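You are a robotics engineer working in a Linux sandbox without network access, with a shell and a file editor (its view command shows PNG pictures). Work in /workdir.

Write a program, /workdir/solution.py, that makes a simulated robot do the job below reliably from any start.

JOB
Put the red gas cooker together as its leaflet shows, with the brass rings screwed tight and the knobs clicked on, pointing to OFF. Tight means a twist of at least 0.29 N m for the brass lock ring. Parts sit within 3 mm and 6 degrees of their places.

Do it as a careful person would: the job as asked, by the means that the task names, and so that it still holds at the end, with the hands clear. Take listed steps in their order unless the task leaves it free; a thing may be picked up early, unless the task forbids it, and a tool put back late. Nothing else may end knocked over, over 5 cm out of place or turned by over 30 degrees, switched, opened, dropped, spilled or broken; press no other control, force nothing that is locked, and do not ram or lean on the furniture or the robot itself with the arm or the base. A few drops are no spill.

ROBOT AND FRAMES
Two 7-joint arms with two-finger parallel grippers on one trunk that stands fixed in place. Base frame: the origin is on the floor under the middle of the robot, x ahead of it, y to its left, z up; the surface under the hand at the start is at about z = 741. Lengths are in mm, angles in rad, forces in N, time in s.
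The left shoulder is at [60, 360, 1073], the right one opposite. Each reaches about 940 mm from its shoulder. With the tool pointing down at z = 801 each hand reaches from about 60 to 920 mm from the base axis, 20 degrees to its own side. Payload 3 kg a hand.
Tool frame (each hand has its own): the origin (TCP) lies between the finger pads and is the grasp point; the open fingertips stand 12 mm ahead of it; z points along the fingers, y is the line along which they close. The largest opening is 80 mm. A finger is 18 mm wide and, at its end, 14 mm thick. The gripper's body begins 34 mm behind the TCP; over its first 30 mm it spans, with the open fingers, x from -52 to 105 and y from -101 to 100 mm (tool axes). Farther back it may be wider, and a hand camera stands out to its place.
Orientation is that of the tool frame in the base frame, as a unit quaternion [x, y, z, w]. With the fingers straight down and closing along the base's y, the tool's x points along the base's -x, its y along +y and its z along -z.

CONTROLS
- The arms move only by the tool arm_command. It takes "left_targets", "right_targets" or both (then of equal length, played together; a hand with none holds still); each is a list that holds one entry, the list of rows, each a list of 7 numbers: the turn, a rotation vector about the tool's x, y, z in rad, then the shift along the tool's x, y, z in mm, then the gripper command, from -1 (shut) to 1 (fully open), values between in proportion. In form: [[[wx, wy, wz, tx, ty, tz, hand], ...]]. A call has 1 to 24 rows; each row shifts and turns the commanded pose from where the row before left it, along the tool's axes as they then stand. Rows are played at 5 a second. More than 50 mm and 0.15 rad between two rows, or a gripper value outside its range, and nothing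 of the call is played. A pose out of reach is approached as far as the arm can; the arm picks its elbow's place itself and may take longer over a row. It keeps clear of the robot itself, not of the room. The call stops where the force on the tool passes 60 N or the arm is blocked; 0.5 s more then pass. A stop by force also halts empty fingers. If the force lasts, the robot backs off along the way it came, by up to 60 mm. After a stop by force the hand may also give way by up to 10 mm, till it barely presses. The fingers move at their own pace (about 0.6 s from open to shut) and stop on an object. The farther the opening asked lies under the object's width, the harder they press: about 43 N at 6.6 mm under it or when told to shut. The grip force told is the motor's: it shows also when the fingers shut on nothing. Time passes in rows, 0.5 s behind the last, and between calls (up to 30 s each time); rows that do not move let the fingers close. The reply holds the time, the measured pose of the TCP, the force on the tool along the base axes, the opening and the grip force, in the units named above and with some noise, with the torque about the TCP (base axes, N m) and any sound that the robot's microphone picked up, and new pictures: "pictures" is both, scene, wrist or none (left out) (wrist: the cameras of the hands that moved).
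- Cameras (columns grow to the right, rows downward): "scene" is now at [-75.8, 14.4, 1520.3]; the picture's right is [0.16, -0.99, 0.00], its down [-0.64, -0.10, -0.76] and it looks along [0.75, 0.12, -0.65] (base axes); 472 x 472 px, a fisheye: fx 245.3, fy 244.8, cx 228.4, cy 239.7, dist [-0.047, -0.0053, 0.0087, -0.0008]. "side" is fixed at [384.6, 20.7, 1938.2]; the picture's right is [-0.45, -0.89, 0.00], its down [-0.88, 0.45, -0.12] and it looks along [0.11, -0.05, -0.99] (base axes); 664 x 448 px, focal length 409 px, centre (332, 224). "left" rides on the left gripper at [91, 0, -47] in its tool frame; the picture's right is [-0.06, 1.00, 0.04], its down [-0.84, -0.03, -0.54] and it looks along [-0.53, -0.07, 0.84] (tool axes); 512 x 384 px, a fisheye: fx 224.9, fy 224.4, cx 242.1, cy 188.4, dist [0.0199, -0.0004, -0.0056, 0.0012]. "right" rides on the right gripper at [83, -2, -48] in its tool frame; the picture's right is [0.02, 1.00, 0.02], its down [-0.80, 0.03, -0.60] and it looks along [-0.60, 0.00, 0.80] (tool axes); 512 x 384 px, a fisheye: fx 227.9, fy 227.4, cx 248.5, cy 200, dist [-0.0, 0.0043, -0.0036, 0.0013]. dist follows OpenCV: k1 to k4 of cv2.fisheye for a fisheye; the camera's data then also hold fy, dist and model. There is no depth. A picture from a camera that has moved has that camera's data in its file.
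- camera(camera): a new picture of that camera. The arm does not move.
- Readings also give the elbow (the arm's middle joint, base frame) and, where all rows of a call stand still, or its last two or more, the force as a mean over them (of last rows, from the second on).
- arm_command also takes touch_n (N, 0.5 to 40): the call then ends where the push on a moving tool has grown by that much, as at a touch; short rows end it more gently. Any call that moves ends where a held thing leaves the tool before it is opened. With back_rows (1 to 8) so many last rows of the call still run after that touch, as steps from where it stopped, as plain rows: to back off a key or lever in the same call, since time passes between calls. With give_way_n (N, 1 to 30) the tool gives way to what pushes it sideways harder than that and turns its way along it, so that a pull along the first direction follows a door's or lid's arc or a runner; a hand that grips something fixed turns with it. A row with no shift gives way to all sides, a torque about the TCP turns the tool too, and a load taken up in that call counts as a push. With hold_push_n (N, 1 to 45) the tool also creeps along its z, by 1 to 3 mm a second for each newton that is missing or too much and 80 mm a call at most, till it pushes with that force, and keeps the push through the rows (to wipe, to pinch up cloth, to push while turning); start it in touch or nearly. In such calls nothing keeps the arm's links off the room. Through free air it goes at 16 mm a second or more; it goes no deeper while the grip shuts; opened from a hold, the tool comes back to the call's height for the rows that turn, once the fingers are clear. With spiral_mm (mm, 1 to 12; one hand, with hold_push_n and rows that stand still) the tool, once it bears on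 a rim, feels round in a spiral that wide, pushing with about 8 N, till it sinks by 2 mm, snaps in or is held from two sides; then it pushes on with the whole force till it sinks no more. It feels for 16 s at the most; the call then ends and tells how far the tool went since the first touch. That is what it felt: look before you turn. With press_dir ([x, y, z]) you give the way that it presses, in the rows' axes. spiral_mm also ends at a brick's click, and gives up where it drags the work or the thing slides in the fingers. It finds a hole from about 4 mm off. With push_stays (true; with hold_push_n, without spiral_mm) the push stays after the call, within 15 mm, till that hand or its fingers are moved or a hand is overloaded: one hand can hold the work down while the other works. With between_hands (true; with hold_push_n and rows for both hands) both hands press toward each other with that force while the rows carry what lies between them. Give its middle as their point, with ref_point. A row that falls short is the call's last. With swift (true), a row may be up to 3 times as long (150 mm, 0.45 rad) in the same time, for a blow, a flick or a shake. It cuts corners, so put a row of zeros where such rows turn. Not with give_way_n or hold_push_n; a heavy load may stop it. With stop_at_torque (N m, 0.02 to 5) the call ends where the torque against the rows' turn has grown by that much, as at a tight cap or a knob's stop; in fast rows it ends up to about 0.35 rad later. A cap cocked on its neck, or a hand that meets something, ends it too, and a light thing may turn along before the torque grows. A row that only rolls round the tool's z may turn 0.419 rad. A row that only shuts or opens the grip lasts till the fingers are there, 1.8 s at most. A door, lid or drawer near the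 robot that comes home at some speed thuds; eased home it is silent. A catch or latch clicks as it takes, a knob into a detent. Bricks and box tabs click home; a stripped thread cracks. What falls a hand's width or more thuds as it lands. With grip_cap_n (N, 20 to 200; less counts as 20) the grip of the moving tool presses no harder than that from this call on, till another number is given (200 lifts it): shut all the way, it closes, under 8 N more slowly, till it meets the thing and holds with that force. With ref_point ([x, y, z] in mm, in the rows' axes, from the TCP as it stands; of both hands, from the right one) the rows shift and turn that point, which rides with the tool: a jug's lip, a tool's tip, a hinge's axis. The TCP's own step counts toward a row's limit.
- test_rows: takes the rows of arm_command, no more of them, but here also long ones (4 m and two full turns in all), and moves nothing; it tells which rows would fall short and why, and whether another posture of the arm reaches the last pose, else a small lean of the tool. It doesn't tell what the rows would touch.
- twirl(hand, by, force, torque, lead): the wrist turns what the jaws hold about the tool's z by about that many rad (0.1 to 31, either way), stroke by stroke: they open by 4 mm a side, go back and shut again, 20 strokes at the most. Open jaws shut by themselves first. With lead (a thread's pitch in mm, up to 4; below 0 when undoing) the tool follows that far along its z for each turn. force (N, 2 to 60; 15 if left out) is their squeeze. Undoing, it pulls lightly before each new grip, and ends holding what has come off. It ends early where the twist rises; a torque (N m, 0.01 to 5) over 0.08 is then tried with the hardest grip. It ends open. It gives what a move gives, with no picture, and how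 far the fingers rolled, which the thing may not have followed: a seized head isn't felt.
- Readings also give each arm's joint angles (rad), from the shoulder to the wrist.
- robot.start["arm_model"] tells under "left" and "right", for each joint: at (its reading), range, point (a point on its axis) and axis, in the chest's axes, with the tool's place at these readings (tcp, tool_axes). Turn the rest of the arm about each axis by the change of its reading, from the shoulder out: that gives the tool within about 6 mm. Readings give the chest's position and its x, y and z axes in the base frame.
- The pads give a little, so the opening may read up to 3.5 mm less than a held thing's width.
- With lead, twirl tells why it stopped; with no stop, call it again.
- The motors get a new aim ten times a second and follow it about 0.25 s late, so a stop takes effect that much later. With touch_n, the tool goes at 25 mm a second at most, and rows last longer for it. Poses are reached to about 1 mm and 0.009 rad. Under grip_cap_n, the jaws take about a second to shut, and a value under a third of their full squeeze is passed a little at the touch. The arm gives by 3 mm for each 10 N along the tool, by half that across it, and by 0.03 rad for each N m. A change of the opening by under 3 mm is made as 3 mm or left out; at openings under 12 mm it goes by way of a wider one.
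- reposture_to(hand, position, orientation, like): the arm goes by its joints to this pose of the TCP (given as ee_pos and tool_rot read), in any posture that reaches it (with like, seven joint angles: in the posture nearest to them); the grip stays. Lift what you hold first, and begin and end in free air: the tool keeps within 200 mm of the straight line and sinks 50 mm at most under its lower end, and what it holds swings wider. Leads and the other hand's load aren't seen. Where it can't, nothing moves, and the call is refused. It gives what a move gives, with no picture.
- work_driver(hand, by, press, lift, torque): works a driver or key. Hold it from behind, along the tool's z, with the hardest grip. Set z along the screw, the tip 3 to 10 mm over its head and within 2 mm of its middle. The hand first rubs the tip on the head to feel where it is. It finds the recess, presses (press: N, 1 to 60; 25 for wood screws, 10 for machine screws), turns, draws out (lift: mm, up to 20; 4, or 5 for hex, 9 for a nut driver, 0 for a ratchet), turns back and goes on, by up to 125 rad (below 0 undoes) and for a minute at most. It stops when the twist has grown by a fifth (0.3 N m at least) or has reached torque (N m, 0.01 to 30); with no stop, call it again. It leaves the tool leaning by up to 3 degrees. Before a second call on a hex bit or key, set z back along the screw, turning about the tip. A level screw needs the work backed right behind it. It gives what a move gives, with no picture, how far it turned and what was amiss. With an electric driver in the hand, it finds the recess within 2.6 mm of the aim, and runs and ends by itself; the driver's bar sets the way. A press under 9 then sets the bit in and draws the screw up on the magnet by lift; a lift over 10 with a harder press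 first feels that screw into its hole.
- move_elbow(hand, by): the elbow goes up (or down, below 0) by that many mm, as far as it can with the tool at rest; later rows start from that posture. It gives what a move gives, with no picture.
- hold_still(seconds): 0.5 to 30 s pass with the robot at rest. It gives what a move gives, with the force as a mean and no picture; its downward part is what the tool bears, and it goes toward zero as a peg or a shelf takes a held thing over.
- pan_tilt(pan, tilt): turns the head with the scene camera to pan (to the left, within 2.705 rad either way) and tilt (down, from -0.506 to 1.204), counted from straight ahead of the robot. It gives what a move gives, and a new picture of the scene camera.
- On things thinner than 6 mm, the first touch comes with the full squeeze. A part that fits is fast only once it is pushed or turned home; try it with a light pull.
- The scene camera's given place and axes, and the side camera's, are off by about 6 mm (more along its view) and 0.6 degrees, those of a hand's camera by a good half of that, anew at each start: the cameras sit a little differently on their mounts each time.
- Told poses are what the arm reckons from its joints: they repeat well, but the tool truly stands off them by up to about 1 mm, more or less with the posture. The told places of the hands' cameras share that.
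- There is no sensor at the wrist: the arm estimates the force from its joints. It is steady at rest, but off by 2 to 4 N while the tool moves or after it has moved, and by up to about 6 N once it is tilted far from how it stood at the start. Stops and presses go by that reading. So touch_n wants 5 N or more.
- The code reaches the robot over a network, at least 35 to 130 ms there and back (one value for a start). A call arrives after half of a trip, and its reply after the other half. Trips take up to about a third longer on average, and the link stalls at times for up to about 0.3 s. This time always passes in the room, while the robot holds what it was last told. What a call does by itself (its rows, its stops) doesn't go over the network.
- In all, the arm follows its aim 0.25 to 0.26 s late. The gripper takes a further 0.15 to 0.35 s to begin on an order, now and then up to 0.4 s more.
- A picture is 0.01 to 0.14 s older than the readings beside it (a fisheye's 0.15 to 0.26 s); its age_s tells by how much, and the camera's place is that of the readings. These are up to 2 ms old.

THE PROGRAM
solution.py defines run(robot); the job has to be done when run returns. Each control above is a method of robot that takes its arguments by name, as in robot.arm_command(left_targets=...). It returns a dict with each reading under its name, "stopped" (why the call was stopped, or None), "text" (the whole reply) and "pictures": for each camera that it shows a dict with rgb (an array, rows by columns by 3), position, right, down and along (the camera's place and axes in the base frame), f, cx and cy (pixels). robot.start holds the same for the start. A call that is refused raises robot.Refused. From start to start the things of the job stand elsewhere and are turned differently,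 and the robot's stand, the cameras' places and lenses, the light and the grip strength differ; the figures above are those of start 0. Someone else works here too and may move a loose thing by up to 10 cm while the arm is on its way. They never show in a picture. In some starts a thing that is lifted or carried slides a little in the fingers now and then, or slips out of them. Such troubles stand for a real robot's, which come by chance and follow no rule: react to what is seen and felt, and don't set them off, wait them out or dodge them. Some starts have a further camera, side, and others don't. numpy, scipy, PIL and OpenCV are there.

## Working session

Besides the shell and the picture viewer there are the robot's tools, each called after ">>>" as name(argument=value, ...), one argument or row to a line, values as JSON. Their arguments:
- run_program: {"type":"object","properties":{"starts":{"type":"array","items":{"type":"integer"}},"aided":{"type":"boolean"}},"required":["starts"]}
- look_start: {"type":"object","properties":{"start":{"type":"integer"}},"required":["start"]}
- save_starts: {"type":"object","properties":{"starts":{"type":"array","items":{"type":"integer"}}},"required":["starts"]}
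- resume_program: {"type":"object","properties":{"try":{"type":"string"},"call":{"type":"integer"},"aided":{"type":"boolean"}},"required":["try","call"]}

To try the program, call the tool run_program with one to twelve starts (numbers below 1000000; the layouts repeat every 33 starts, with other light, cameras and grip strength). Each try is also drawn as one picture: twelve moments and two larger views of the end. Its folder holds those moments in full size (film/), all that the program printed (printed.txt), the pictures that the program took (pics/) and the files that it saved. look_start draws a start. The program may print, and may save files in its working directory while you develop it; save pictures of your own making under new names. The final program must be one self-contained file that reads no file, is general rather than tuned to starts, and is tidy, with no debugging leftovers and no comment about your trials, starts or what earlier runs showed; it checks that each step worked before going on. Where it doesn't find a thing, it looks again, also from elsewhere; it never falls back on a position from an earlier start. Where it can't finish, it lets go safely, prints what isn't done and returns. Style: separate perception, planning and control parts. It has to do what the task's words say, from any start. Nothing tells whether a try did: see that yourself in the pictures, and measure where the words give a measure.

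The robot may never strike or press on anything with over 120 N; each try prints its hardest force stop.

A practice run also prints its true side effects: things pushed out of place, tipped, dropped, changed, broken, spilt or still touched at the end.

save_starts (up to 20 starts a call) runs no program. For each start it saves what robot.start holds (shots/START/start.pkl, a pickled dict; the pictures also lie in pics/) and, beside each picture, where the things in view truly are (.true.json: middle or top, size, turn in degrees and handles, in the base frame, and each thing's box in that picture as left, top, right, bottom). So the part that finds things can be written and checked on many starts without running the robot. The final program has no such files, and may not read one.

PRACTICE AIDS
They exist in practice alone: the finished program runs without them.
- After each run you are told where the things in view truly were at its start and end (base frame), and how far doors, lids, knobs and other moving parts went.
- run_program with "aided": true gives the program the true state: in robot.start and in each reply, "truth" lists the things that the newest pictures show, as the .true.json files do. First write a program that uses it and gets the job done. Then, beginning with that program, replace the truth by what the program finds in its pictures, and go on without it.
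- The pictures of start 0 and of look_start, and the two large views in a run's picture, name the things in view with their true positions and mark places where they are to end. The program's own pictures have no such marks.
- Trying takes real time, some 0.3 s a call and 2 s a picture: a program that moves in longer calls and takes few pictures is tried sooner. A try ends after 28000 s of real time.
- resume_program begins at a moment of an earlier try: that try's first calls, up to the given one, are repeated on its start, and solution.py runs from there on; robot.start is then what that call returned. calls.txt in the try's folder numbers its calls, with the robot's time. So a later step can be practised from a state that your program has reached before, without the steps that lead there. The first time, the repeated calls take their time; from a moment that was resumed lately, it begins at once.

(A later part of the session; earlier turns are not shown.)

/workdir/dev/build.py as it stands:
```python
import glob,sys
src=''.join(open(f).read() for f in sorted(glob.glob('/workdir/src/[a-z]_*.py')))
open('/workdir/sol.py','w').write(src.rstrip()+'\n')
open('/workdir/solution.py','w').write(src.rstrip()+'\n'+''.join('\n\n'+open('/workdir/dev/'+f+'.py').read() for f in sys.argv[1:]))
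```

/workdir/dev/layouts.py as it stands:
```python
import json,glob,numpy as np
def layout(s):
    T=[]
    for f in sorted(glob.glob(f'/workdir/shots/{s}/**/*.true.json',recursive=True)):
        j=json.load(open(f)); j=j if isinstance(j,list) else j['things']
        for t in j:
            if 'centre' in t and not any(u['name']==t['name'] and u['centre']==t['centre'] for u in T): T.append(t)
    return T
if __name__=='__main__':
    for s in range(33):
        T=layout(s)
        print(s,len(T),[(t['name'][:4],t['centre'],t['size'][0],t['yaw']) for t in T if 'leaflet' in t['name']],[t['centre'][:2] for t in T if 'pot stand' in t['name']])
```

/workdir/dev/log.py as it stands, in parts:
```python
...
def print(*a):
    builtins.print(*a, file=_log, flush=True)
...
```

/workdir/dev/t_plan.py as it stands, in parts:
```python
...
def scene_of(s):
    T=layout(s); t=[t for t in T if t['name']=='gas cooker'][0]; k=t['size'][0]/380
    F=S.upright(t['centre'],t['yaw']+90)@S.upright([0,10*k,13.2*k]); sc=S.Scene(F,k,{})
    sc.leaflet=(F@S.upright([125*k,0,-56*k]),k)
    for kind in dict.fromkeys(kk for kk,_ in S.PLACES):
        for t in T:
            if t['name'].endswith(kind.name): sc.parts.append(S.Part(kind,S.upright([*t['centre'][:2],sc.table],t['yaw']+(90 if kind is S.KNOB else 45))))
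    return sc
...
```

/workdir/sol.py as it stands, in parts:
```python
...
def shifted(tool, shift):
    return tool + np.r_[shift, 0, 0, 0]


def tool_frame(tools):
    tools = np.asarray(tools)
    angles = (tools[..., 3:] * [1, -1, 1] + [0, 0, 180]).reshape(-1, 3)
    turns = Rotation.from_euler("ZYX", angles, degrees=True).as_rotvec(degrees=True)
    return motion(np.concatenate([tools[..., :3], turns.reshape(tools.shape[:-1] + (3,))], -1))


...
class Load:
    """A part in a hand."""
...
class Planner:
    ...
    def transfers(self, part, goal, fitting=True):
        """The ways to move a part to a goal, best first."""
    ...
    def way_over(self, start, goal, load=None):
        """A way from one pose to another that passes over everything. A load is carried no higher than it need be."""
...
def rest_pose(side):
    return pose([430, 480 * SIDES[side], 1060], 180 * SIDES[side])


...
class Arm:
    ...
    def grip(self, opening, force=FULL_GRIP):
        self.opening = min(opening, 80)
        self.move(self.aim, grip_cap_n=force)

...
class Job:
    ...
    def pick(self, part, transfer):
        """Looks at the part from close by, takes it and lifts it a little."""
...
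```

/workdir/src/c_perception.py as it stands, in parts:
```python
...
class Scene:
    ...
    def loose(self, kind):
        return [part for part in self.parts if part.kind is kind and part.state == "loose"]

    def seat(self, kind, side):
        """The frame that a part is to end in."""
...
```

```bash
cd /workdir && python dev/build.py log && cat > dev/sum.sh <<'E'
cd /workdir; for r in runs/$1_*; do echo "== ${r#*_} $(grep -c ^PICK $r/log.txt) picks: $(grep -E "^(TROUBLE|CRASH|Not done|The cooker is|DROP|PICK)" $r/log.txt | awk '/^PICK/{p=$2" "$3;next}{sub("TROUBLE ","");print "("p") "$0}' | cut -c1-75 | uniq -c | sed 's/^ *1 //; s/^ *//' | head -${2:-8} | tr '\n' ';')"; done
E
python - <<'E'
import sys; sys.path.insert(0,'/workdir/dev')
import os; os.chdir('/workdir/dev')
from t_plan import *
sc=scene_of(3); P=S.Planner(sc)
for kind in (S.BOWL,S.KNOB,S.STAND):
    p=sc.loose(kind)[0]; t=P.transfers(p,sc.seat(kind,'left'))[0]; t0=time.time()
    W=P.way_over(S.shifted(t.pick,30*S.UP),S.shifted(t.place,40*S.UP),S.Load(p,t.grip,np.linalg.inv(S.tool_frame(t.grip.tool)),t.pick))
    print(kind.name,np.round(np.array(W)[:,2]-t.pick[2]),round(time.time()-t0,2))
print(np.round(np.array(P.way_over(S.shifted(t.place,55*S.UP),S.rest_pose(t.side)))[:,2]))
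E
```

```text
drip bowl [ 60.  95.  95. 101. 101. 101. 101. 101. 101. 101. 101. 101. 104. 104. 104. 104. 104.  94.] 0.01
knob [31. 31. 67. 67. 79. 79. 97. 97.] 0.01
pot stand [ 43.  43.  43.  43.  79.  79.  84.  89.  89.  89. 107. 107. 107.  94.  94.] 0.01
[ 904.  914.  923.  933.  943.  953.  962.  972.  982.  992. 1001. 1011. 1021. 1031. 1040. 1050. 1060. 1060.]
```

>>> run_program(
  starts=[56,57,58,59,60,61,62,63,64,65,45,54],
  aided=true,
)

```text
start 56: the program ran to its end; ended at 757 s after 398 calls; force stops 0; side effects: none; picture: runs/025_start56/film.png
truly, at the start (base frame, mm): gas cooker middle [776.0, -57.0, 776.0], turned -85.0 degrees; drip bowl middle [491.0, 164.0, 738.0], turned 64.0 degrees; large flame spreader middle [537.0, -163.0, 743.0], turned 84.0 degrees; large burner cover middle [607.0, -102.0, 737.0], turned 102.0 degrees; round pot stand middle [842.0, 257.0, 764.0], turned -80.0 degrees; drip bowl middle [572.0, -432.0, 738.0], turned 127.0 degrees; small flame spreader middle [555.0, -240.0, 743.0], turned -160.0 degrees; small burner cover middle [474.0, -71.0, 737.0], turned 52.0 degrees; round pot stand middle [834.0, -372.0, 764.0], turned -90.0 degrees; brass lock ring middle [513.0, -7.0, 738.0], turned 158.0 degrees; cooker knob middle [674.0, 198.0, 745.0], turned -110.0 degrees; brass lock ring middle [635.0, -236.0, 738.0], turned -149.0 degrees; cooker knob middle [661.0, 274.0, 745.0], turned 111.0 degrees; thumb nut middle [683.0, 387.0, 738.0], turned 62.0 degrees; brass dome middle [591.0, 430.0, 739.0], turned 77.0 degrees; thumb nut middle [705.0, 480.0, 738.0], turned 97.0 degrees
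truly, at the end (base frame, mm): gas cooker middle [780.0, -59.0, 776.0], turned -85.0 degrees; drip bowl middle [809.0, -141.0, 798.0], turned -71.0 degrees; large flame spreader middle [792.0, 48.0, 825.0], turned 120.0 degrees; large burner cover middle [792.0, 48.0, 837.0], turned 117.0 degrees; round pot stand middle [791.0, 47.0, 824.0], turned -85.0 degrees; drip bowl middle [791.0, 49.0, 798.0], turned -76.0 degrees; small flame spreader middle [808.0, -141.0, 825.0], turned -5.0 degrees; small burner cover middle [809.0, -140.0, 837.0], turned -172.0 degrees; round pot stand middle [809.0, -141.0, 824.0], turned -85.0 degrees; brass lock ring middle [791.0, 48.0, 801.0], turned -6.0 degrees; cooker knob middle [697.0, -13.0, 808.0], turned -85.0 degrees; brass lock ring middle [809.0, -141.0, 801.0], turned 148.0 degrees; cooker knob middle [705.0, -98.0, 808.0], turned -85.0 degrees; wooden crank grip middle [510.0, 504.0, 750.0], turned 39.0 degrees; nylon spacer middle [574.0, 537.0, 740.0], turned -97.0 degrees; brass dome middle [591.0, 430.0, 739.0], turned 77.0 degrees
The cooker is put together.

start 57: the program ran to its end; ended at 833 s after 498 calls; force stops 0; side effects: none; picture: runs/025_start57/film.png
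truly, at the start (base frame, mm): gas cooker middle [823.0, -127.0, 788.0], turned -85.0 degrees; drip bowl middle [644.0, 174.0, 753.0], turned 109.0 degrees; large flame spreader middle [657.0, -278.0, 757.0], turned 121.0 degrees; large burner cover middle [599.0, -159.0, 752.0], turned 111.0 degrees; round pot stand middle [807.0, 228.0, 777.0], turned -92.0 degrees; drip bowl middle [649.0, -424.0, 753.0], turned 145.0 degrees; small flame spreader middle [472.0, 149.0, 757.0], turned 156.0 degrees; small burner cover middle [620.0, -87.0, 752.0], turned -21.0 degrees; round pot stand middle [932.0, -437.0, 777.0], turned 11.0 degrees; brass lock ring middle [641.0, -21.0, 753.0], turned -101.0 degrees; cooker knob middle [523.0, -77.0, 759.0], turned 77.0 degrees; brass lock ring middle [518.0, -198.0, 753.0], turned 25.0 degrees; cooker knob middle [472.0, 52.0, 759.0], turned 96.0 degrees; brass dome middle [656.0, 324.0, 754.0], turned 76.0 degrees; thumb nut middle [671.0, 374.0, 753.0], turned 129.0 degrees; wooden crank grip middle [574.0, 396.0, 765.0], turned 90.0 degrees
truly, at the end (base frame, mm): gas cooker middle [827.0, -124.0, 788.0], turned -86.0 degrees; drip bowl middle [852.0, -201.0, 807.0], turned 53.0 degrees; large flame spreader middle [840.0, -26.0, 832.0], turned 166.0 degrees; large burner cover middle [840.0, -26.0, 844.0], turned -85.0 degrees; round pot stand middle [840.0, -25.0, 831.0], turned -86.0 degrees; drip bowl middle [840.0, -26.0, 807.0], turned -62.0 degrees; small flame spreader middle [852.0, -201.0, 832.0], turned 109.0 degrees; small burner cover middle [852.0, -200.0, 844.0], turned 113.0 degrees; round pot stand middle [852.0, -200.0, 831.0], turned 4.0 degrees; brass lock ring middle [852.0, -201.0, 810.0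], turned -175.0 degrees; cooker knob middle [757.0, -158.0, 817.0], turned -86.0 degrees; brass lock ring middle [840.0, -26.0, 810.0], turned 165.0 degrees; cooker knob middle [752.0, -81.0, 817.0], turned -86.0 degrees; wooden crank grip middle [574.0, 396.0, 765.0], turned 90.0 degrees; nylon spacer middle [634.0, 469.0, 755.0], turned -107.0 degrees; thumb nut middle [671.0, 374.0, 753.0], turned 129.0 degrees
The cooker is put together.

start 58: the program ran to its end; ended at 892 s after 510 calls; force stops 0; side effects: none; picture: runs/025_start58/film.png
truly, at the start (base frame, mm): gas cooker middle [811.0, -148.0, 790.0], turned -96.0 degrees; drip bowl middle [582.0, 183.0, 756.0], turned 179.0 degrees; large flame spreader middle [568.0, -230.0, 760.0], turned -158.0 degrees; large burner cover middle [617.0, -34.0, 755.0], turned -129.0 degrees; round pot stand middle [779.0, 133.0, 779.0], turned -95.0 degrees; drip bowl middle [610.0, -412.0, 756.0], turned 110.0 degrees; small flame spreader middle [461.0, -117.0, 760.0], turned 106.0 degrees; small burner cover middle [439.0, -347.0, 755.0], turned -173.0 degrees; round pot stand middle [921.0, -474.0, 779.0], turned -101.0 degrees; brass lock ring middle [648.0, -135.0, 756.0], turned 80.0 degrees; cooker knob middle [664.0, 63.0, 762.0], turned 64.0 degrees; brass lock ring middle [676.0, -190.0, 756.0], turned 40.0 degrees; cooker knob middle [532.0, 55.0, 762.0], turned -128.0 degrees; brass dome middle [660.0, 308.0, 757.0], turned 126.0 degrees; wooden crank grip middle [566.0, 413.0, 768.0], turned 64.0 degrees; nylon spacer middle [635.0, 396.0, 758.0], turned -87.0 degrees
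truly, at the end (base frame, mm): gas cooker middle [809.0, -148.0, 790.0], turned -96.0 degrees; drip bowl middle [838.0, -57.0, 808.0], turned 63.0 degrees; large flame spreader middle [838.0, -56.0, 832.0], turned 6.0 degrees; large burner cover middle [838.0, -56.0, 843.0], turned -104.0 degrees; round pot stand middle [821.0, -225.0, 831.0], turned 174.0 degrees; drip bowl middle [820.0, -225.0, 808.0], turned -106.0 degrees; small flame spreader middle [820.0, -225.0, 832.0], turned -120.0 degrees; small burner cover middle [820.0, -225.0, 843.0], turned -20.0 degrees; round pot stand middle [837.0, -57.0, 831.0], turned -96.0 degrees; brass lock ring middle [820.0, -225.0, 811.0], turned -130.0 degrees; cooker knob middle [737.0, -169.0, 817.0], turned -96.0 degrees; brass lock ring middle [838.0, -56.0, 811.0], turned -146.0 degrees; cooker knob middle [745.0, -94.0, 817.0], turned -96.0 degrees; wooden crank grip middle [566.0, 413.0, 768.0], turned 64.0 degrees; nylon spacer middle [635.0, 396.0, 758.0], turned -87.0 degrees; brass dome middle [660.0, 308.0, 757.0], turned 126.0 degrees
The cooker is put together.

start 59: the program ran to its end; ended at 875 s after 421 calls; force stops 0; side effects: none; picture: runs/025_start59/film.png
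truly, at the start (base frame, mm): gas cooker middle [725.0, 84.0, 791.0], turned -91.0 degrees; drip bowl middle [487.0, 395.0, 754.0], turned 118.0 degrees; large flame spreader middle [398.0, -2.0, 758.0], turned -19.0 degrees; large burner cover middle [567.0, 102.0, 753.0], turned 93.0 degrees; round pot stand middle [706.0, 376.0, 779.0], turned -95.0 degrees; drip bowl middle [578.0, -235.0, 754.0], turned 93.0 degrees; small flame spreader middle [353.0, 171.0, 758.0], turned -160.0 degrees; small burner cover middle [480.0, 189.0, 753.0], turned 17.0 degrees; round pot stand middle [807.0, -244.0, 779.0], turned 43.0 degrees; brass lock ring middle [407.0, -116.0, 754.0], turned -38.0 degrees; cooker knob middle [564.0, 28.0, 760.0], turned 6.0 degrees; brass lock ring middle [402.0, 76.0, 754.0], turned -45.0 degrees; cooker knob middle [512.0, 35.0, 760.0], turned -23.0 degrees; brass dome middle [597.0, 508.0, 755.0], turned 142.0 degrees; thumb nut middle [582.0, 567.0, 753.0], turned 86.0 degrees; wooden crank grip middle [475.0, 635.0, 765.0], turned 72.0 degrees
truly, at the end (base frame, mm): gas cooker middle [729.0, 81.0, 791.0], turned -91.0 degrees; drip bowl middle [749.0, -1.0, 811.0], turned -2.0 degrees; large flame spreader middle [750.0, 183.0, 837.0], turned -19.0 degrees; large burner cover middle [750.0, 184.0, 849.0], turned 102.0 degrees; round pot stand middle [750.0, 184.0, 836.0], turned 180.0 degrees; drip bowl middle [751.0, 184.0, 811.0], turned -177.0 degrees; small flame spreader middle [749.0, -1.0, 837.0], turned 60.0 degrees; small burner cover middle [749.0, -1.0, 849.0], turned -134.0 degrees; round pot stand middle [748.0, -1.0, 836.0], turned -1.0 degrees; brass lock ring middle [748.0, -1.0, 814.0], turned -69.0 degrees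; cooker knob middle [653.0, 134.0, 821.0], turned -91.0 degrees; brass lock ring middle [750.0, 184.0, 814.0], turned 121.0 degrees; cooker knob middle [652.0, 51.0, 821.0], turned -91.0 degrees; wooden crank grip middle [475.0, 635.0, 765.0], turned 72.0 degrees; brass dome middle [597.0, 508.0, 755.0], turned 142.0 degrees; thumb nut middle [582.0, 567.0, 753.0], turned 86.0 degrees
The cooker is put together.

start 60: the program ran to its end; ended at 782 s after 407 calls; force stops 0; side effects: none; picture: runs/025_start60/film.png
truly, at the start (base frame, mm): gas cooker middle [724.0, -180.0, 774.0], turned -96.0 degrees; drip bowl middle [510.0, 195.0, 738.0], turned -159.0 degrees; large flame spreader middle [669.0, 85.0, 742.0], turned 79.0 degrees; large burner cover middle [613.0, -486.0, 737.0], turned 128.0 degrees; round pot stand middle [783.0, 149.0, 763.0], turned -81.0 degrees; drip bowl middle [442.0, -433.0, 738.0], turned -134.0 degrees; small flame spreader middle [530.0, -276.0, 742.0], turned 48.0 degrees; small burner cover middle [514.0, 55.0, 737.0], turned -153.0 degrees; round pot stand middle [788.0, -502.0, 763.0], turned -23.0 degrees; brass lock ring middle [509.0, -146.0, 738.0], turned 81.0 degrees; cooker knob middle [546.0, -80.0, 744.0], turned 108.0 degrees; brass lock ring middle [379.0, -130.0, 738.0], turned -118.0 degrees; cooker knob middle [399.0, -223.0, 744.0], turned -46.0 degrees; brass dome middle [656.0, 281.0, 739.0], turned 87.0 degrees; thumb nut middle [692.0, 336.0, 738.0], turned 117.0 degrees
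truly, at the end (base frame, mm): gas cooker middle [723.0, -180.0, 774.0], turned -96.0 degrees; drip bowl middle [755.0, -82.0, 795.0], turned 74.0 degrees; large flame spreader middle [755.0, -81.0, 821.0], turned 112.0 degrees; large burner cover middle [755.0, -81.0, 832.0], turned -168.0 degrees; round pot stand middle [756.0, -81.0, 820.0], turned -96.0 degrees; drip bowl middle [735.0, -264.0, 795.0], turned 100.0 degrees; small flame spreader middle [734.0, -263.0, 821.0], turned 71.0 degrees; small burner cover middle [735.0, -263.0, 832.0], turned -169.0 degrees; round pot stand middle [734.0, -264.0, 820.0], turned -7.0 degrees; brass lock ring middle [734.0, -264.0, 798.0], turned 26.0 degrees; cooker knob middle [645.0, -202.0, 805.0], turned -96.0 degrees; brass lock ring middle [755.0, -81.0, 798.0], turned -69.0 degrees; cooker knob middle [654.0, -121.0, 805.0], turned -96.0 degrees; wooden crank grip middle [575.0, 429.0, 750.0], turned 51.0 degrees; nylon spacer middle [627.0, 409.0, 740.0], turned -55.0 degrees; spice catcher middle [632.0, 663.0, 749.0], turned -95.0 degrees
The cooker is put together.

start 61: the program ran to its end; ended at 1595 s after 815 calls; force stops 0; side effects: none; picture: runs/025_start61/film.png
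truly, at the start (base frame, mm): gas cooker middle [766.0, -63.0, 789.0], turned -99.0 degrees; drip bowl middle [688.0, 285.0, 752.0], turned -74.0 degrees; large flame spreader middle [433.0, -239.0, 756.0], turned -83.0 degrees; large burner cover middle [596.0, 33.0, 751.0], turned 148.0 degrees; round pot stand middle [879.0, 245.0, 777.0], turned -87.0 degrees; drip bowl middle [550.0, -369.0, 752.0], turned 172.0 degrees; small flame spreader middle [519.0, 170.0, 756.0], turned 79.0 degrees; small burner cover middle [578.0, -57.0, 751.0], turned 10.0 degrees; round pot stand middle [785.0, -380.0, 777.0], turned -65.0 degrees; brass lock ring middle [624.0, 138.0, 752.0], turned 118.0 degrees; cooker knob middle [487.0, -91.0, 758.0], turned -140.0 degrees; brass lock ring middle [526.0, 257.0, 752.0], turned -13.0 degrees; cooker knob middle [549.0, -209.0, 758.0], turned 0.0 degrees; wooden crank grip middle [573.0, 494.0, 764.0], turned 108.0 degrees; mill crank middle [831.0, 403.0, 756.0], turned -82.0 degrees; brass dome middle [668.0, 499.0, 753.0], turned 66.0 degrees
truly, at the end (base frame, mm): gas cooker middle [751.0, -50.0, 789.0], turned -118.0 degrees; drip bowl middle [819.0, 33.0, 810.0], turned -54.0 degrees; large flame spreader middle [471.0, -207.0, 756.0], turned -65.0 degrees; large burner cover middle [596.0, 33.0, 751.0], turned 148.0 degrees; round pot stand middle [879.0, 245.0, 777.0], turned -87.0 degrees; drip bowl middle [731.0, -133.0, 810.0], turned -63.0 degrees; small flame spreader middle [519.0, 170.0, 756.0], turned 79.0 degrees; small burner cover middle [578.0, -57.0, 751.0], turned 10.0 degrees; round pot stand middle [785.0, -380.0, 777.0], turned -65.0 degrees; brass lock ring middle [730.0, -133.0, 813.0],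 turned -100.0 degrees; cooker knob middle [487.0, -91.0, 758.0], turned -140.0 degrees; brass lock ring middle [819.0, 33.0, 813.0], turned -23.0 degrees; cooker knob middle [549.0, -209.0, 758.0], turned 0.0 degrees; wooden crank grip middle [573.0, 494.0, 764.0], turned 108.0 degrees; brass dome middle [668.0, 499.0, 753.0], turned 66.0 degrees; nylon spacer middle [694.0, 566.0, 754.0], turned -130.0 degrees
LE the cooker is not where it was
TROUBLE the cooker is not where it was
TROUBLE the cooker is not where it was
TROUBLE the cooker is not where it was
TROUBLE the cooker is not where it was
TROUBLE a part slipped out of the left hand
TROUBLE the cooker is not where it was
TROUBLE the cooker is not where it was
TROUBLE the cooker is not where it was
TROUBLE the cooker is not where it was
Not done: large flame spreader (left), small flame spreader (right), large burner cover (left), small burner c

start 62: the program ran to its end; ended at 898 s after 515 calls; force stops 0; side effects: none; picture: runs/025_start62/film.png
truly, at the start (base frame, mm): gas cooker middle [818.0, -93.0, 776.0], turned -88.0 degrees; drip bowl middle [542.0, 228.0, 739.0], turned -37.0 degrees; large flame spreader middle [643.0, 89.0, 743.0], turned 148.0 degrees; large burner cover middle [652.0, -197.0, 738.0], turned 169.0 degrees; round pot stand middle [768.0, 249.0, 764.0], turned -69.0 degrees; drip bowl middle [597.0, -435.0, 739.0], turned 49.0 degrees; small flame spreader middle [646.0, -99.0, 743.0], turned 89.0 degrees; small burner cover middle [447.0, -228.0, 738.0], turned 81.0 degrees; round pot stand middle [786.0, -409.0, 764.0], turned -100.0 degrees; brass lock ring middle [456.0, -18.0, 739.0], turned -45.0 degrees; cooker knob middle [636.0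, -274.0, 746.0], turned -142.0 degrees; brass lock ring middle [575.0, 13.0, 739.0], turned -20.0 degrees; cooker knob middle [539.0, -125.0, 746.0], turned -95.0 degrees; brass dome middle [641.0, 381.0, 740.0], turned 49.0 degrees; thumb nut middle [690.0, 398.0, 739.0], turned 49.0 degrees; wooden crank grip middle [563.0, 424.0, 751.0], turned 74.0 degrees
truly, at the end (base frame, mm): gas cooker middle [819.0, -94.0, 776.0], turned -88.0 degrees; drip bowl middle [837.0, 10.0, 797.0], turned 175.0 degrees; large flame spreader middle [836.0, 10.0, 823.0], turned 160.0 degrees; large burner cover middle [836.0, 10.0, 835.0], turned -179.0 degrees; round pot stand middle [836.0, 10.0, 822.0], turned -88.0 degrees; drip bowl middle [844.0, -176.0, 797.0], turned -179.0 degrees; small flame spreader middle [844.0, -177.0, 823.0], turned 92.0 degrees; small burner cover middle [851.0, -176.0, 839.0], turned -127.0 degrees; round pot stand middle [843.0, -176.0, 822.0], turned -88.0 degrees; brass lock ring middle [836.0, 10.0, 800.0], turned 11.0 degrees; cooker knob middle [741.0, -45.0, 807.0], turned -88.0 degrees; brass lock ring middle [843.0, -176.0, 800.0], turned -133.0 degrees; cooker knob middle [744.0, -128.0, 807.0], turned -88.0 degrees; wooden crank grip middle [563.0, 424.0, 751.0], turned 74.0 degrees; nylon spacer middle [614.0, 493.0, 741.0], turned -119.0 degrees; brass dome middle [641.0, 381.0, 740.0], turned 49.0 degrees
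TROUBLE the pot stand is not where it was
The cooker is put together.

start 63: the program ran to its end; ended at 821 s after 420 calls; force stops 0; side effects: none; picture: runs/025_start63/film.png
truly, at the start (base frame, mm): gas cooker middle [762.0, 3.0, 777.0], turned -89.0 degrees; drip bowl middle [527.0, 237.0, 739.0], turned 139.0 degrees; large flame spreader middle [615.0, -194.0, 744.0], turned -14.0 degrees; large burner cover middle [606.0, 40.0, 738.0], turned 98.0 degrees; round pot stand middle [812.0, 320.0, 765.0], turned 178.0 degrees; drip bowl middle [658.0, -340.0, 739.0], turned 23.0 degrees; small flame spreader middle [408.0, -138.0, 744.0], turned -168.0 degrees; small burner cover middle [559.0, -62.0, 738.0], turned -51.0 degrees; round pot stand middle [819.0, -298.0, 765.0], turned -81.0 degrees; brass lock ring middle [469.0, 81.0, 739.0], turned -79.0 degrees; cooker knob middle [644.0, 254.0, 746.0], turned 78.0 degrees; brass lock ring middle [661.0, 313.0, 739.0], turned 139.0 degrees; cooker knob middle [526.0, -174.0, 746.0], turned 163.0 degrees; thumb nut middle [673.0, 419.0, 739.0], turned 126.0 degrees; brass dome middle [594.0, 453.0, 740.0], turned 134.0 degrees; wooden crank grip middle [526.0, 560.0, 751.0], turned 39.0 degrees
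truly, at the end (base frame, mm): gas cooker middle [763.0, 2.0, 777.0], turned -89.0 degrees; drip bowl middle [782.0, 108.0, 798.0], turned 119.0 degrees; large flame spreader middle [783.0, 107.0, 825.0], turned -13.0 degrees; large burner cover middle [784.0, 107.0, 837.0], turned 78.0 degrees; round pot stand middle [782.0, 107.0, 824.0], turned -179.0 degrees; drip bowl middle [785.0, -82.0, 798.0], turned 56.0 degrees; small flame spreader middle [785.0, -82.0, 825.0], turned -67.0 degrees; small burner cover middle [786.0, -82.0, 837.0], turned 120.0 degrees; round pot stand middle [785.0, -82.0, 824.0], turned -89.0 degrees; brass lock ring middle [785.0, -83.0, 801.0], turned 161.0 degrees; cooker knob middle [684.0, 53.0, 808.0], turned -89.0 degrees; brass lock ring middle [782.0, 107.0, 801.0], turned -174.0 degrees; cooker knob middle [685.0, -31.0, 808.0], turned -89.0 degrees; wooden crank grip middle [526.0, 560.0, 751.0], turned 39.0 degrees; brass dome middle [594.0, 453.0, 740.0], turned 134.0 degrees; nylon spacer middle [579.0, 571.0, 741.0], turned -48.0 degrees
TROUBLE the drip bowl is not where it was
The cooker is put together.

start 64: the program ran to its end; ended at 918 s after 457 calls; force stops 0; side effects: none; picture: runs/025_start64/film.png
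truly, at the start (base frame, mm): gas cooker middle [761.0, 19.0, 787.0], turned -89.0 degrees; drip bowl middle [563.0, 408.0, 751.0], turned 63.0 degrees; large flame spreader middle [705.0, 357.0, 755.0], turned 77.0 degrees; large burner cover middle [386.0, 34.0, 750.0], turned 72.0 degrees; round pot stand middle [869.0, 351.0, 775.0], turned -6.0 degrees; drip bowl middle [586.0, -283.0, 751.0], turned 179.0 degrees; small flame spreader middle [569.0, 247.0, 755.0], turned 107.0 degrees; small burner cover middle [599.0, 23.0, 750.0], turned -140.0 degrees; round pot stand middle [857.0, -292.0, 775.0], turned 112.0 degrees; brass lock ring middle [706.0, -263.0, 751.0], turned 163.0 degrees; cooker knob middle [602.0, 116.0, 757.0], turned 5.0 degrees; brass lock ring middle [561.0, -93.0, 751.0], turned 133.0 degrees; cooker knob middle [543.0, 128.0, 757.0], turned 113.0 degrees; wooden crank grip middle [520.0, 568.0, 766.0], turned 80.0 degrees; thumb nut middle [688.0, 509.0, 752.0], turned 119.0 degrees; brass dome middle [596.0, 554.0, 753.0], turned 58.0 degrees
truly, at the end (base frame, mm): gas cooker middle [766.0, 19.0, 787.0], turned -89.0 degrees; drip bowl middle [787.0, -60.0, 806.0], turned -123.0 degrees; large flame spreader middle [785.0, 118.0, 832.0], turned 78.0 degrees; large burner cover middle [785.0, 118.0, 843.0], turned -57.0 degrees; round pot stand middle [784.0, 118.0, 831.0], turned 1.0 degrees; drip bowl middle [784.0, 118.0, 806.0], turned -23.0 degrees; small flame spreader middle [786.0, -60.0, 832.0], turned -92.0 degrees; small burner cover middle [786.0, -60.0, 843.0], turned -139.0 degrees; round pot stand middle [787.0, -59.0, 831.0], turned 91.0 degrees; brass lock ring middle [787.0, -60.0, 809.0], turned 146.0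 degrees; cooker knob middle [693.0, -12.0, 816.0], turned -89.0 degrees; brass lock ring middle [784.0, 118.0, 809.0], turned -143.0 degrees; cooker knob middle [692.0, 67.0, 816.0], turned -89.0 degrees; wooden crank grip middle [520.0, 568.0, 766.0], turned 80.0 degrees; brass dome middle [596.0, 554.0, 753.0], turned 58.0 degrees; nylon spacer middle [648.0, 560.0, 754.0], turned -127.0 degrees
TROUBLE a part slipped out of the right hand
TROUBLE a part slipped out of the left hand
The cooker is put together.

start 65: the program ran to its end; ended at 747 s after 415 calls; force stops 0; side effects: none; picture: runs/025_start65/film.png
truly, at the start (base frame, mm): gas cooker middle [772.0, -157.0, 778.0], turned -96.0 degrees; drip bowl middle [620.0, 198.0, 739.0], turned 171.0 degrees; large flame spreader middle [576.0, -244.0, 744.0], turned 98.0 degrees; large burner cover middle [737.0, -415.0, 738.0], turned -74.0 degrees; round pot stand middle [843.0, 156.0, 765.0], turned -107.0 degrees; drip bowl middle [572.0, -479.0, 739.0], turned 62.0 degrees; small flame spreader middle [598.0, 47.0, 744.0], turned 33.0 degrees; small burner cover middle [561.0, -97.0, 738.0], turned 19.0 degrees; round pot stand middle [880.0, -513.0, 765.0], turned 0.0 degrees; brass lock ring middle [495.0, 169.0, 739.0], turned -169.0 degrees; cooker knob middle [641.0, -19.0, 746.0], turned 95.0 degrees; brass lock ring middle [479.0, -337.0, 739.0], turned 128.0 degrees; cooker knob middle [468.0, -193.0, 746.0], turned 164.0 degrees; brass dome middle [654.0, 310.0, 740.0], turned 122.0 degrees; wooden crank grip middle [596.0, 405.0, 751.0], turned 125.0 degrees
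truly, at the end (base frame, mm): gas cooker middle [771.0, -156.0, 778.0], turned -98.0 degrees; drip bowl middle [780.0, -242.0, 799.0], turned -175.0 degrees; large flame spreader middle [807.0, -54.0, 826.0], turned 139.0 degrees; large burner cover middle [808.0, -54.0, 838.0], turned 178.0 degrees; round pot stand middle [807.0, -54.0, 825.0], turned -99.0 degrees; drip bowl middle [806.0, -55.0, 799.0], turned -117.0 degrees; small flame spreader middle [780.0, -242.0, 826.0], turned 25.0 degrees; small burner cover middle [780.0, -241.0, 838.0], turned 161.0 degrees; round pot stand middle [781.0, -243.0, 825.0], turned -9.0 degrees; brass lock ring middle [807.0, -54.0, 802.0], turned -42.0 degrees; cooker knob middle [701.0, -93.0, 809.0], turned -98.0 degrees; brass lock ring middle [780.0, -243.0, 802.0], turned 15.0 degrees; cooker knob middle [689.0, -176.0, 809.0], turned -96.0 degrees; wooden crank grip middle [596.0, 405.0, 751.0], turned 125.0 degrees; nylon spacer middle [659.0, 445.0, 741.0], turned -60.0 degrees; thumb nut middle [692.0, 402.0, 739.0], turned 27.0 degrees
The cooker is put together.

start 45: the program ran to its end; ended at 819 s after 466 calls; force stops 0; side effects: none; picture: runs/025_start45/film.png
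truly, at the start (base frame, mm): gas cooker middle [782.0, -53.0, 792.0], turned -96.0 degrees; drip bowl middle [599.0, 224.0, 756.0], turned 94.0 degrees; large flame spreader middle [502.0, -197.0, 760.0], turned -125.0 degrees; large burner cover middle [405.0, -194.0, 755.0], turned 73.0 degrees; round pot stand middle [881.0, 284.0, 780.0], turned -1.0 degrees; drip bowl middle [623.0, -345.0, 756.0], turned 99.0 degrees; small flame spreader middle [557.0, -78.0, 760.0], turned 55.0 degrees; small burner cover middle [624.0, -51.0, 755.0], turned -52.0 degrees; round pot stand middle [768.0, -378.0, 780.0], turned -91.0 degrees; brass lock ring middle [604.0, 128.0, 756.0], turned 49.0 degrees; cooker knob middle [454.0, 50.0, 762.0], turned -93.0 degrees; brass lock ring middle [573.0, -170.0, 756.0], turned 91.0 degrees; cooker knob middle [664.0, 342.0, 762.0], turned -24.0 degrees; wooden crank grip middle [568.0, 437.0, 769.0], turned 69.0 degrees; brass dome middle [706.0, 384.0, 757.0], turned 91.0 degrees; nylon spacer middle [671.0, 468.0, 758.0], turned -58.0 degrees
truly, at the end (base frame, mm): gas cooker middle [782.0, -53.0, 792.0], turned -96.0 degrees; drip bowl middle [812.0, 45.0, 811.0], turned -84.0 degrees; large flame spreader middle [812.0, 45.0, 837.0], turned -91.0 degrees; large burner cover middle [812.0, 45.0, 848.0], turned 117.0 degrees; round pot stand middle [811.0, 45.0, 836.0], turned -6.0 degrees; drip bowl middle [794.0, -134.0, 811.0], turned 55.0 degrees; small flame spreader middle [793.0, -134.0, 837.0], turned -171.0 degrees; small burner cover middle [793.0, -134.0, 848.0], turned -38.0 degrees; round pot stand middle [793.0, -134.0, 836.0], turned -96.0 degrees; brass lock ring middle [811.0, 44.0, 814.0], turned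 -78.0 degrees; cooker knob middle [705.0, -75.0, 821.0], turned -96.0 degrees; brass lock ring middle [793.0, -134.0, 814.0], turned -86.0 degrees; cooker knob middle [713.0, 4.0, 821.0], turned -96.0 degrees; wooden crank grip middle [568.0, 437.0, 769.0], turned 69.0 degrees; nylon spacer middle [671.0, 468.0, 758.0], turned -58.0 degrees; brass dome middle [706.0, 384.0, 757.0], turned 91.0 degrees
The cooker is put together.

start 54: the program ran to its end; ended at 1323 s after 750 calls; force stops 0; side effects: none; picture: runs/025_start54/film.png
truly, at the start (base frame, mm): gas cooker middle [792.0, -33.0, 789.0], turned -91.0 degrees; drip bowl middle [585.0, 351.0, 750.0], turned -74.0 degrees; large flame spreader middle [619.0, -162.0, 755.0], turned 142.0 degrees; large burner cover middle [741.0, 285.0, 749.0], turned 95.0 degrees; round pot stand middle [897.0, 304.0, 776.0], turned -79.0 degrees; drip bowl middle [676.0, -321.0, 750.0], turned 67.0 degrees; small flame spreader middle [570.0, 1.0, 755.0], turned -18.0 degrees; small burner cover middle [399.0, 98.0, 749.0], turned -15.0 degrees; round pot stand middle [844.0, -338.0, 776.0], turned -84.0 degrees; brass lock ring middle [646.0, 19.0, 750.0], turned -113.0 degrees; cooker knob middle [641.0, -85.0, 757.0], turned 162.0 degrees; brass lock ring middle [525.0, -64.0, 750.0], turned -45.0 degrees; cooker knob middle [597.0, 104.0, 757.0], turned 108.0 degrees; wooden crank grip middle [545.0, 502.0, 761.0], turned 108.0 degrees; brass dome middle [696.0, 436.0, 751.0], turned 45.0 degrees; thumb nut middle [733.0, 478.0, 750.0], turned 102.0 degrees
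truly, at the end (base frame, mm): gas cooker middle [824.0, -91.0, 789.0], turned -90.0 degrees; drip bowl middle [846.0, -177.0, 810.0], turned 156.0 degrees; large flame spreader middle [846.0, 17.0, 837.0], turned 133.0 degrees; large burner cover middle [845.0, 17.0, 850.0], turned 98.0 degrees; round pot stand middle [846.0, 17.0, 836.0], turned -90.0 degrees; drip bowl middle [845.0, 17.0, 810.0], turned 104.0 degrees; small flame spreader middle [847.0, -176.0, 837.0], turned 123.0 degrees; small burner cover middle [848.0, -175.0, 850.0], turned -24.0 degrees; round pot stand middle [821.0, -300.0, 802.0], turned -91.0 degrees; brass lock ring middle [845.0, 16.0, 813.0], turned -18.0 degrees; cooker knob middle [745.0, -123.0, 820.0], turned -90.0 degrees; brass lock ring middle [846.0, -176.0, 813.0], turned -162.0 degrees; cooker knob middle [745.0, -38.0, 820.0], turned -90.0 degrees; wooden crank grip middle [545.0, 502.0, 761.0], turned 108.0 degrees; nylon spacer middle [659.0, 589.0, 752.0], turned -142.0 degrees; brass dome middle [696.0, 436.0, 751.0], turned 45.0 degrees
ker is not where it was
TROUBLE the cooker is not where it was
TROUBLE the cooker is not where it was
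TROUBLE the cooker is not where it was
TROUBLE the right arm fell short of a pose
TROUBLE the pot stand was not found
TROUBLE the pot stand was not found
TROUBLE the pot stand was not found
TROUBLE the pot stand was not found
TROUBLE the pot stand was not found
TROUBLE the pot stand was not found
TROUBLE the pot stand was not found
TROUBLE the pot stand was not found
Not done: pot stand (right)
```

```bash
cd /workdir && sh dev/sum.sh 025 12; awk '/^PICK small burner/{f=1} f{print; n++} n>28{exit}' runs/025_start62/log.txt | cut -c1-175 | tail -21
```

```text
== start45 12 picks: (pot stand) The cooker is put together.;
== start54 16 picks: 4 (pot stand) the cooker is not where it was;(pot stand) the right arm fell short of a pose;8 (pot stand) the pot stand was not found;(pot stand) Not done: pot stand (right);
== start56 12 picks: (pot stand) The cooker is put together.;
== start57 12 picks: (pot stand) The cooker is put together.;
== start58 12 picks: (pot stand) The cooker is put together.;
== start59 13 picks: (pot stand) The cooker is put together.;
== start60 12 picks: (pot stand) The cooker is put together.;
== start61 18 picks: (large flame) a part slipped out of the right hand;8 (large flame) the cooker is not where it was;(large flame) a part slipped out of the left hand;4 (large flame) the cooker is not where it was;(large flame) Not done: large flame spreader (left), small flame spreader (;
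== start62 13 picks: (pot stand) the pot stand is not where it was;(pot stand) The cooker is put together.;
== start63 13 picks: (drip bowl) the drip bowl is not where it was;(pot stand) The cooker is put together.;
== start64 14 picks: (lock ring) a part slipped out of the right hand;(lock ring) a part slipped out of the left hand;(pot stand) The cooker is put together.;
== start65 12 picks: (pot stand) The cooker is put together.;
   739.5 r to [447.1 -228.0 778.0 -150.0 22.0 -0.0] e [0.7 -0.0 -0.3 0.3 -0.2 0.1] F [0.4 -1.8 0.1] Tz -0.23 w 43.2/0   
   744.5 r to [843.0 -176.6 870.0 1.9 22.0 0.0] e [1.0 -0.8 -2.0 -0.3 -0.2 -0.3] F [-0.1 1.4 -1.2] Tz 0.0 w 43.2/0  q[-0.1 1.0 0.5 1.3 -0.8 0.7 -2.5] 
   shot 40
  HELD [0.66, 0.81] [-4.7 -0.2 -2.8 -0.1 -7.3 -0.0] tilt 7.1 TRUE d[5.8 0.8 2.5] yaw -38.0 tilt 0
  COOKER True [0.81] [-0.1 -0.9 0.1 -0.0 -0.0 0.1]
   746.3 r to [850.3 -177.0 872.1 2.0 14.7 0.1] e [-0.3 -0.1 0.5 0.1 -0.0 0.4] F [0.3 -0.3 -1.0] Tz 0.23 w 43.2/0   
   shot 41
  HELD [0.76] [0.3 -0.4 -0.3 -0.1 -0.1 -0.0] tilt 7.2 TRUE d[0.8 1.4 -3.6] yaw -37.0 tilt 7
  COOKER True [0.81] [0.2 -0.1 -0.0 -0.0 -0.0 0.1]
   747.9 r to [843.1 -177.2 870.3 2.0 21.9 0.1] e [0.1 -0.1 -0.4 0.2 -0.1 -0.4] F [-0.6 0.9 -0.2] Tz -0.05 w 43.2/0   
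   shot 42
  HELD [0.61, 0.8] [-4.9 -0.2 -3.1 -0.1 -7.0 -0.0] tilt 6.8 TRUE d[5.8 0.8 2.9] yaw -37.0 tilt 0
  COOKER True [0.81] [-0.2 0.1 0.2 -0.0 -0.0 0.0]
   749.5 r to [850.5 -176.9 872.6 2.0 15.0 0.1] e [-0.2 -0.1 -0.3 -0.0 0.1 0.5] F [-0.1 0.6 -1.2] Tz 0.12 w 43.2/0   
   751.4 r to [850.5 -176.9 859.6 2.0 15.0 0.1] e [-0.0 -0.2 0.4 0.1 -0.2 -0.1] F [1.4 0.5 -0.2] Tz 0.09 w 43.2/0   
   753.2 r to [850.5 -176.9 846.3 2.0 15.0 0.1] e [0.4 0.2 4.4 0.2 0.4 -0.3] F [0.3 -0.5 5.3] Tz 0.02 w 43.2/0 {'touch_n': 8}  
   754.6 r to [850.5 -176.9 846.3 2.0 15.0 0.1] e [0.5 0.1 4.3 0.2 0.3 -0.3] F [0.2 0.0 -0.4] Tz 0.06 w 54.2/55 {'grip_cap_n': 200}  
   756.2 r to [850.5 -176.9 871.3 2.0 15.0 0.1] e [-0.1 -0.1 -0.6 0.2 0.3 -0.3] F [-0.4 1.3 0.0] Tz -0.09 w 54.2/55   
   758.0 r to [850.4 -177.0 900.7 2.2 15.3 -0.2] e [-0.1 -0.1 0.3 0.0 0.0 0.0] F [0.0 1.4 -0.2] Tz -0.01 w 80.0/80   
   shot 43
  COOKER True [0.76] [0.4 0.1 -0.1 -0.0 0.0 0.0]
```

```bash
cd /workdir && grep -E "COOKER|^PICK|^TROUBLE|STOCK|shot" runs/025_start61/log.txt | cut -c1-90 | sed 's/\[0.0 0.0 0.0 0.0 0.0 0.0\]//g; s/\[[-0. ]*\]//g; s/COOKER/C/; s/  */ /g' | sed -n '22,85p' | tr '\n' ';'; echo; echo; grep -E "COOKER|^PICK|^TROUBLE|STOCK|shot" runs/025_start54/log.txt | cut -c1-90 | sed 's/\[0.0 0.0 0.0 0.0 0.0 0.0\]//g; s/\[[-0. ]*\]//g; s/COOKER/C/; s/  */ /g' | awk '/PICK pot/{f=1} f' | head -90 | tr '\n' ';'
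```

```text
PICK drip bowl right [604.2 -336.5 762.0 -240.0 0.0 40.0] [710.8 -138.3 820.9 -99.3 0.0 40; shot 18; shot 19; C True [0.81] [-0.2 -0.2 0.1 -0.0 -0.0 0.1]; shot 20; C True [0.77] [0.3 -0.2 -0.1 -0.0 -0.0 -0.1]; shot 21; C True [0.64] [0.6 0.5 0.1 0.0 -0.0 0.1];PICK lock ring right [623.3 138.6 763.2 10.0 22.0 0.0] [773.8 -148.5 824.3 10.8 22.0 0.0] ; shot 22; shot 23; C True [0.79] [0.0 -0.2 0.2 -0.0 -0.0 0.0]; shot 24; C True [0.8] [-0.1 -0.1 -0.1 -0.0 0.0 -0.0]; shot 25; C True [0.73] [-1.6 -1.1 0.4 0.0 0.0 -0.2]; shot 26; C True [0.28, 0.71] [8.7 1.4 0.1 -0.0 -0.0 -4.5];PICK lock ring left [524.5 257.6 763.7 140.0 22.0 0.0] [818.3 33.0 824.9 -13.9 22.0 0.0] 0; shot 27; shot 28; C True [0.77] [0.1 -0.7 0.3 -0.0 0.0 -0.0]; shot 29; C True [0.81] [-0.9 1.4 -0.1 -0.0 0.0 0.1]; shot 30; C False [0.38, 0.36] ;PICK large flame spreader right [432.6 -237.7 762.0 -140.0 38.0 0.0] [817.6 34.0 843.3 26.; shot 31;TROUBLE a part slipped out of the right hand; shot 32; shot 33; shot 34; shot 35; shot 36; shot 37; shot 38; shot 39; C False [0.22, 0.22] ; C False [0.25, 0.27] ; STOCK missing size 1.046 [774.7 -52.4 803.5 -0.0 0.0 -13.9];PICK large flame spreader left [473.9 -206.9 762.0 -50.0 30.0 0.0] [817.6 34.0 843.2 -13.9; shot 40; shot 41; C False [0.09, 0.2] ;TROUBLE the cooker is not where it was; shot 42; shot 43; shot 44; shot 45; shot 46; shot 47; shot 48; shot 49; C False [0.2, 0.21] ; C False [0.22, 0.22] ; STOCK missing size 1.046 [774.7 -52.4 803.5 -0.0 0.0 -13.9];PICK large flame spreader left [475.4 -208.7 761.9 -50.0 30.0 0.0] [817.6 34.0 843.2 -13.9; shot 50; shot 51; C False [0.12, 0.26] ;TROUBLE the cooker is not where it was; shot 52; shot 53; shot 54;

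PICK pot stand left [859.1 329.0 810.2 145.7 -25.0 0.0] [787.8 106.1 870.6 134.9 -25.0 0.0; shot 51; shot 52; C False [0.24, 0.44] ;TROUBLE the cooker is not where it was; shot 53; shot 54; shot 55; shot 56; shot 57; shot 58; shot 59; shot 60; C True [0.77] [7.8 -5.3 -0.1 0.0 0.0 -2.7]; STOCK missing size 1.07 [806.4 -28.1 803.2 -0.0 -0.0 -2.9];PICK pot stand left [846.0 341.7 809.2 142.6 -12.0 0.0] [801.7 101.2 869.4 132.1 -12.0 0.0; shot 61; shot 62; C True [0.07, 0.51] [9.3 -12.0 0.0 0.0 -0.0 1.5]; shot 63; C False [0.04, 0.3] ;TROUBLE the cooker is not where it was; shot 64; shot 65; shot 66; shot 67; shot 68; shot 69; shot 70; shot 71; C True [0.47] [0.8 -7.5 -0.0 -0.0 -0.0 -0.7]; STOCK missing size 1.07 [815.7 -48.0 803.2 0.0 -0.0 -2.1];PICK pot stand left [828.4 354.4 809.1 142.5 -12.0 0.0] [809.2 81.2 869.4 132.9 -12.0 0.0]; shot 72; shot 73; C True [0.52] [0.5 -3.8 -0.1 0.0 -0.0 0.4]; shot 74; C True [0.52] [-0.0 0.2 -0.1 0.0 -0.0 0.1]; shot 75; C True [0.64] [0.9 0.1 -0.1 0.0 0.0 -0.5];PICK pot stand right [807.8 -309.8 809.1 -38.7 22.0 0.0] [803.4 -114.9 870.1 -47.1 22.0 0.; shot 76; shot 77; C False [0.06, 0.23] ;TROUBLE the cooker is not where it was; shot 78; shot 79; shot 80; shot 81; shot 82; shot 83; shot 84; shot 85; C True [0.68] [-1.7 8.6 -0.1 0.0 0.0 1.0]; STOCK missing size 1.07 [815.5 -42.9 802.9 0.0 -0.0 -1.1];PICK pot stand right [806.9 -308.4 808.6 -219.1 -12.0 0.0] [801.8 -171.5 869.1 -136.1 -12.; shot 86; shot 87; C False [0.44, 0.44] ;TROUBLE the cooker is not where it was; shot 88; shot 89; shot 90; shot 91; shot 92; shot 93; shot 94; shot 95; C True [0.72] [0.4 0.2 -0.0 0.0 0.0 -0.1]; STOCK missing size 1.07 [815.8 -42.7 802.9 0.0 -0.0 -1.2];PICK pot stand right [804.3 -302.0 809.3 -41.6 22.0 0.0] [803.4 -106.2 870.0 -46.2 22.0 0.; shot 96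; shot 97; C True [0.06, 0.51] [6.1 -13.4 -0.1 -0.0 0.0 -0.2]; shot 98; C True [0.5] [2.5 -7.8 0.0 -0.0 0.0 0.7];TROUBLE the right arm fell short of a pose; shot 99; shot 100; shot 101; shot 102; shot 103; shot 104; shot 105; shot 106; C True [0.13, 0.51] [1.3 -15.7 0.0 0.0 -0.0 0.9]; STOCK missing ['pot stand'] size 1.07 [825.0 -79.7 802.8 0.0 -0.0 0.1];TROUBLE the pot stand was not found; shot 107; shot 108;
```

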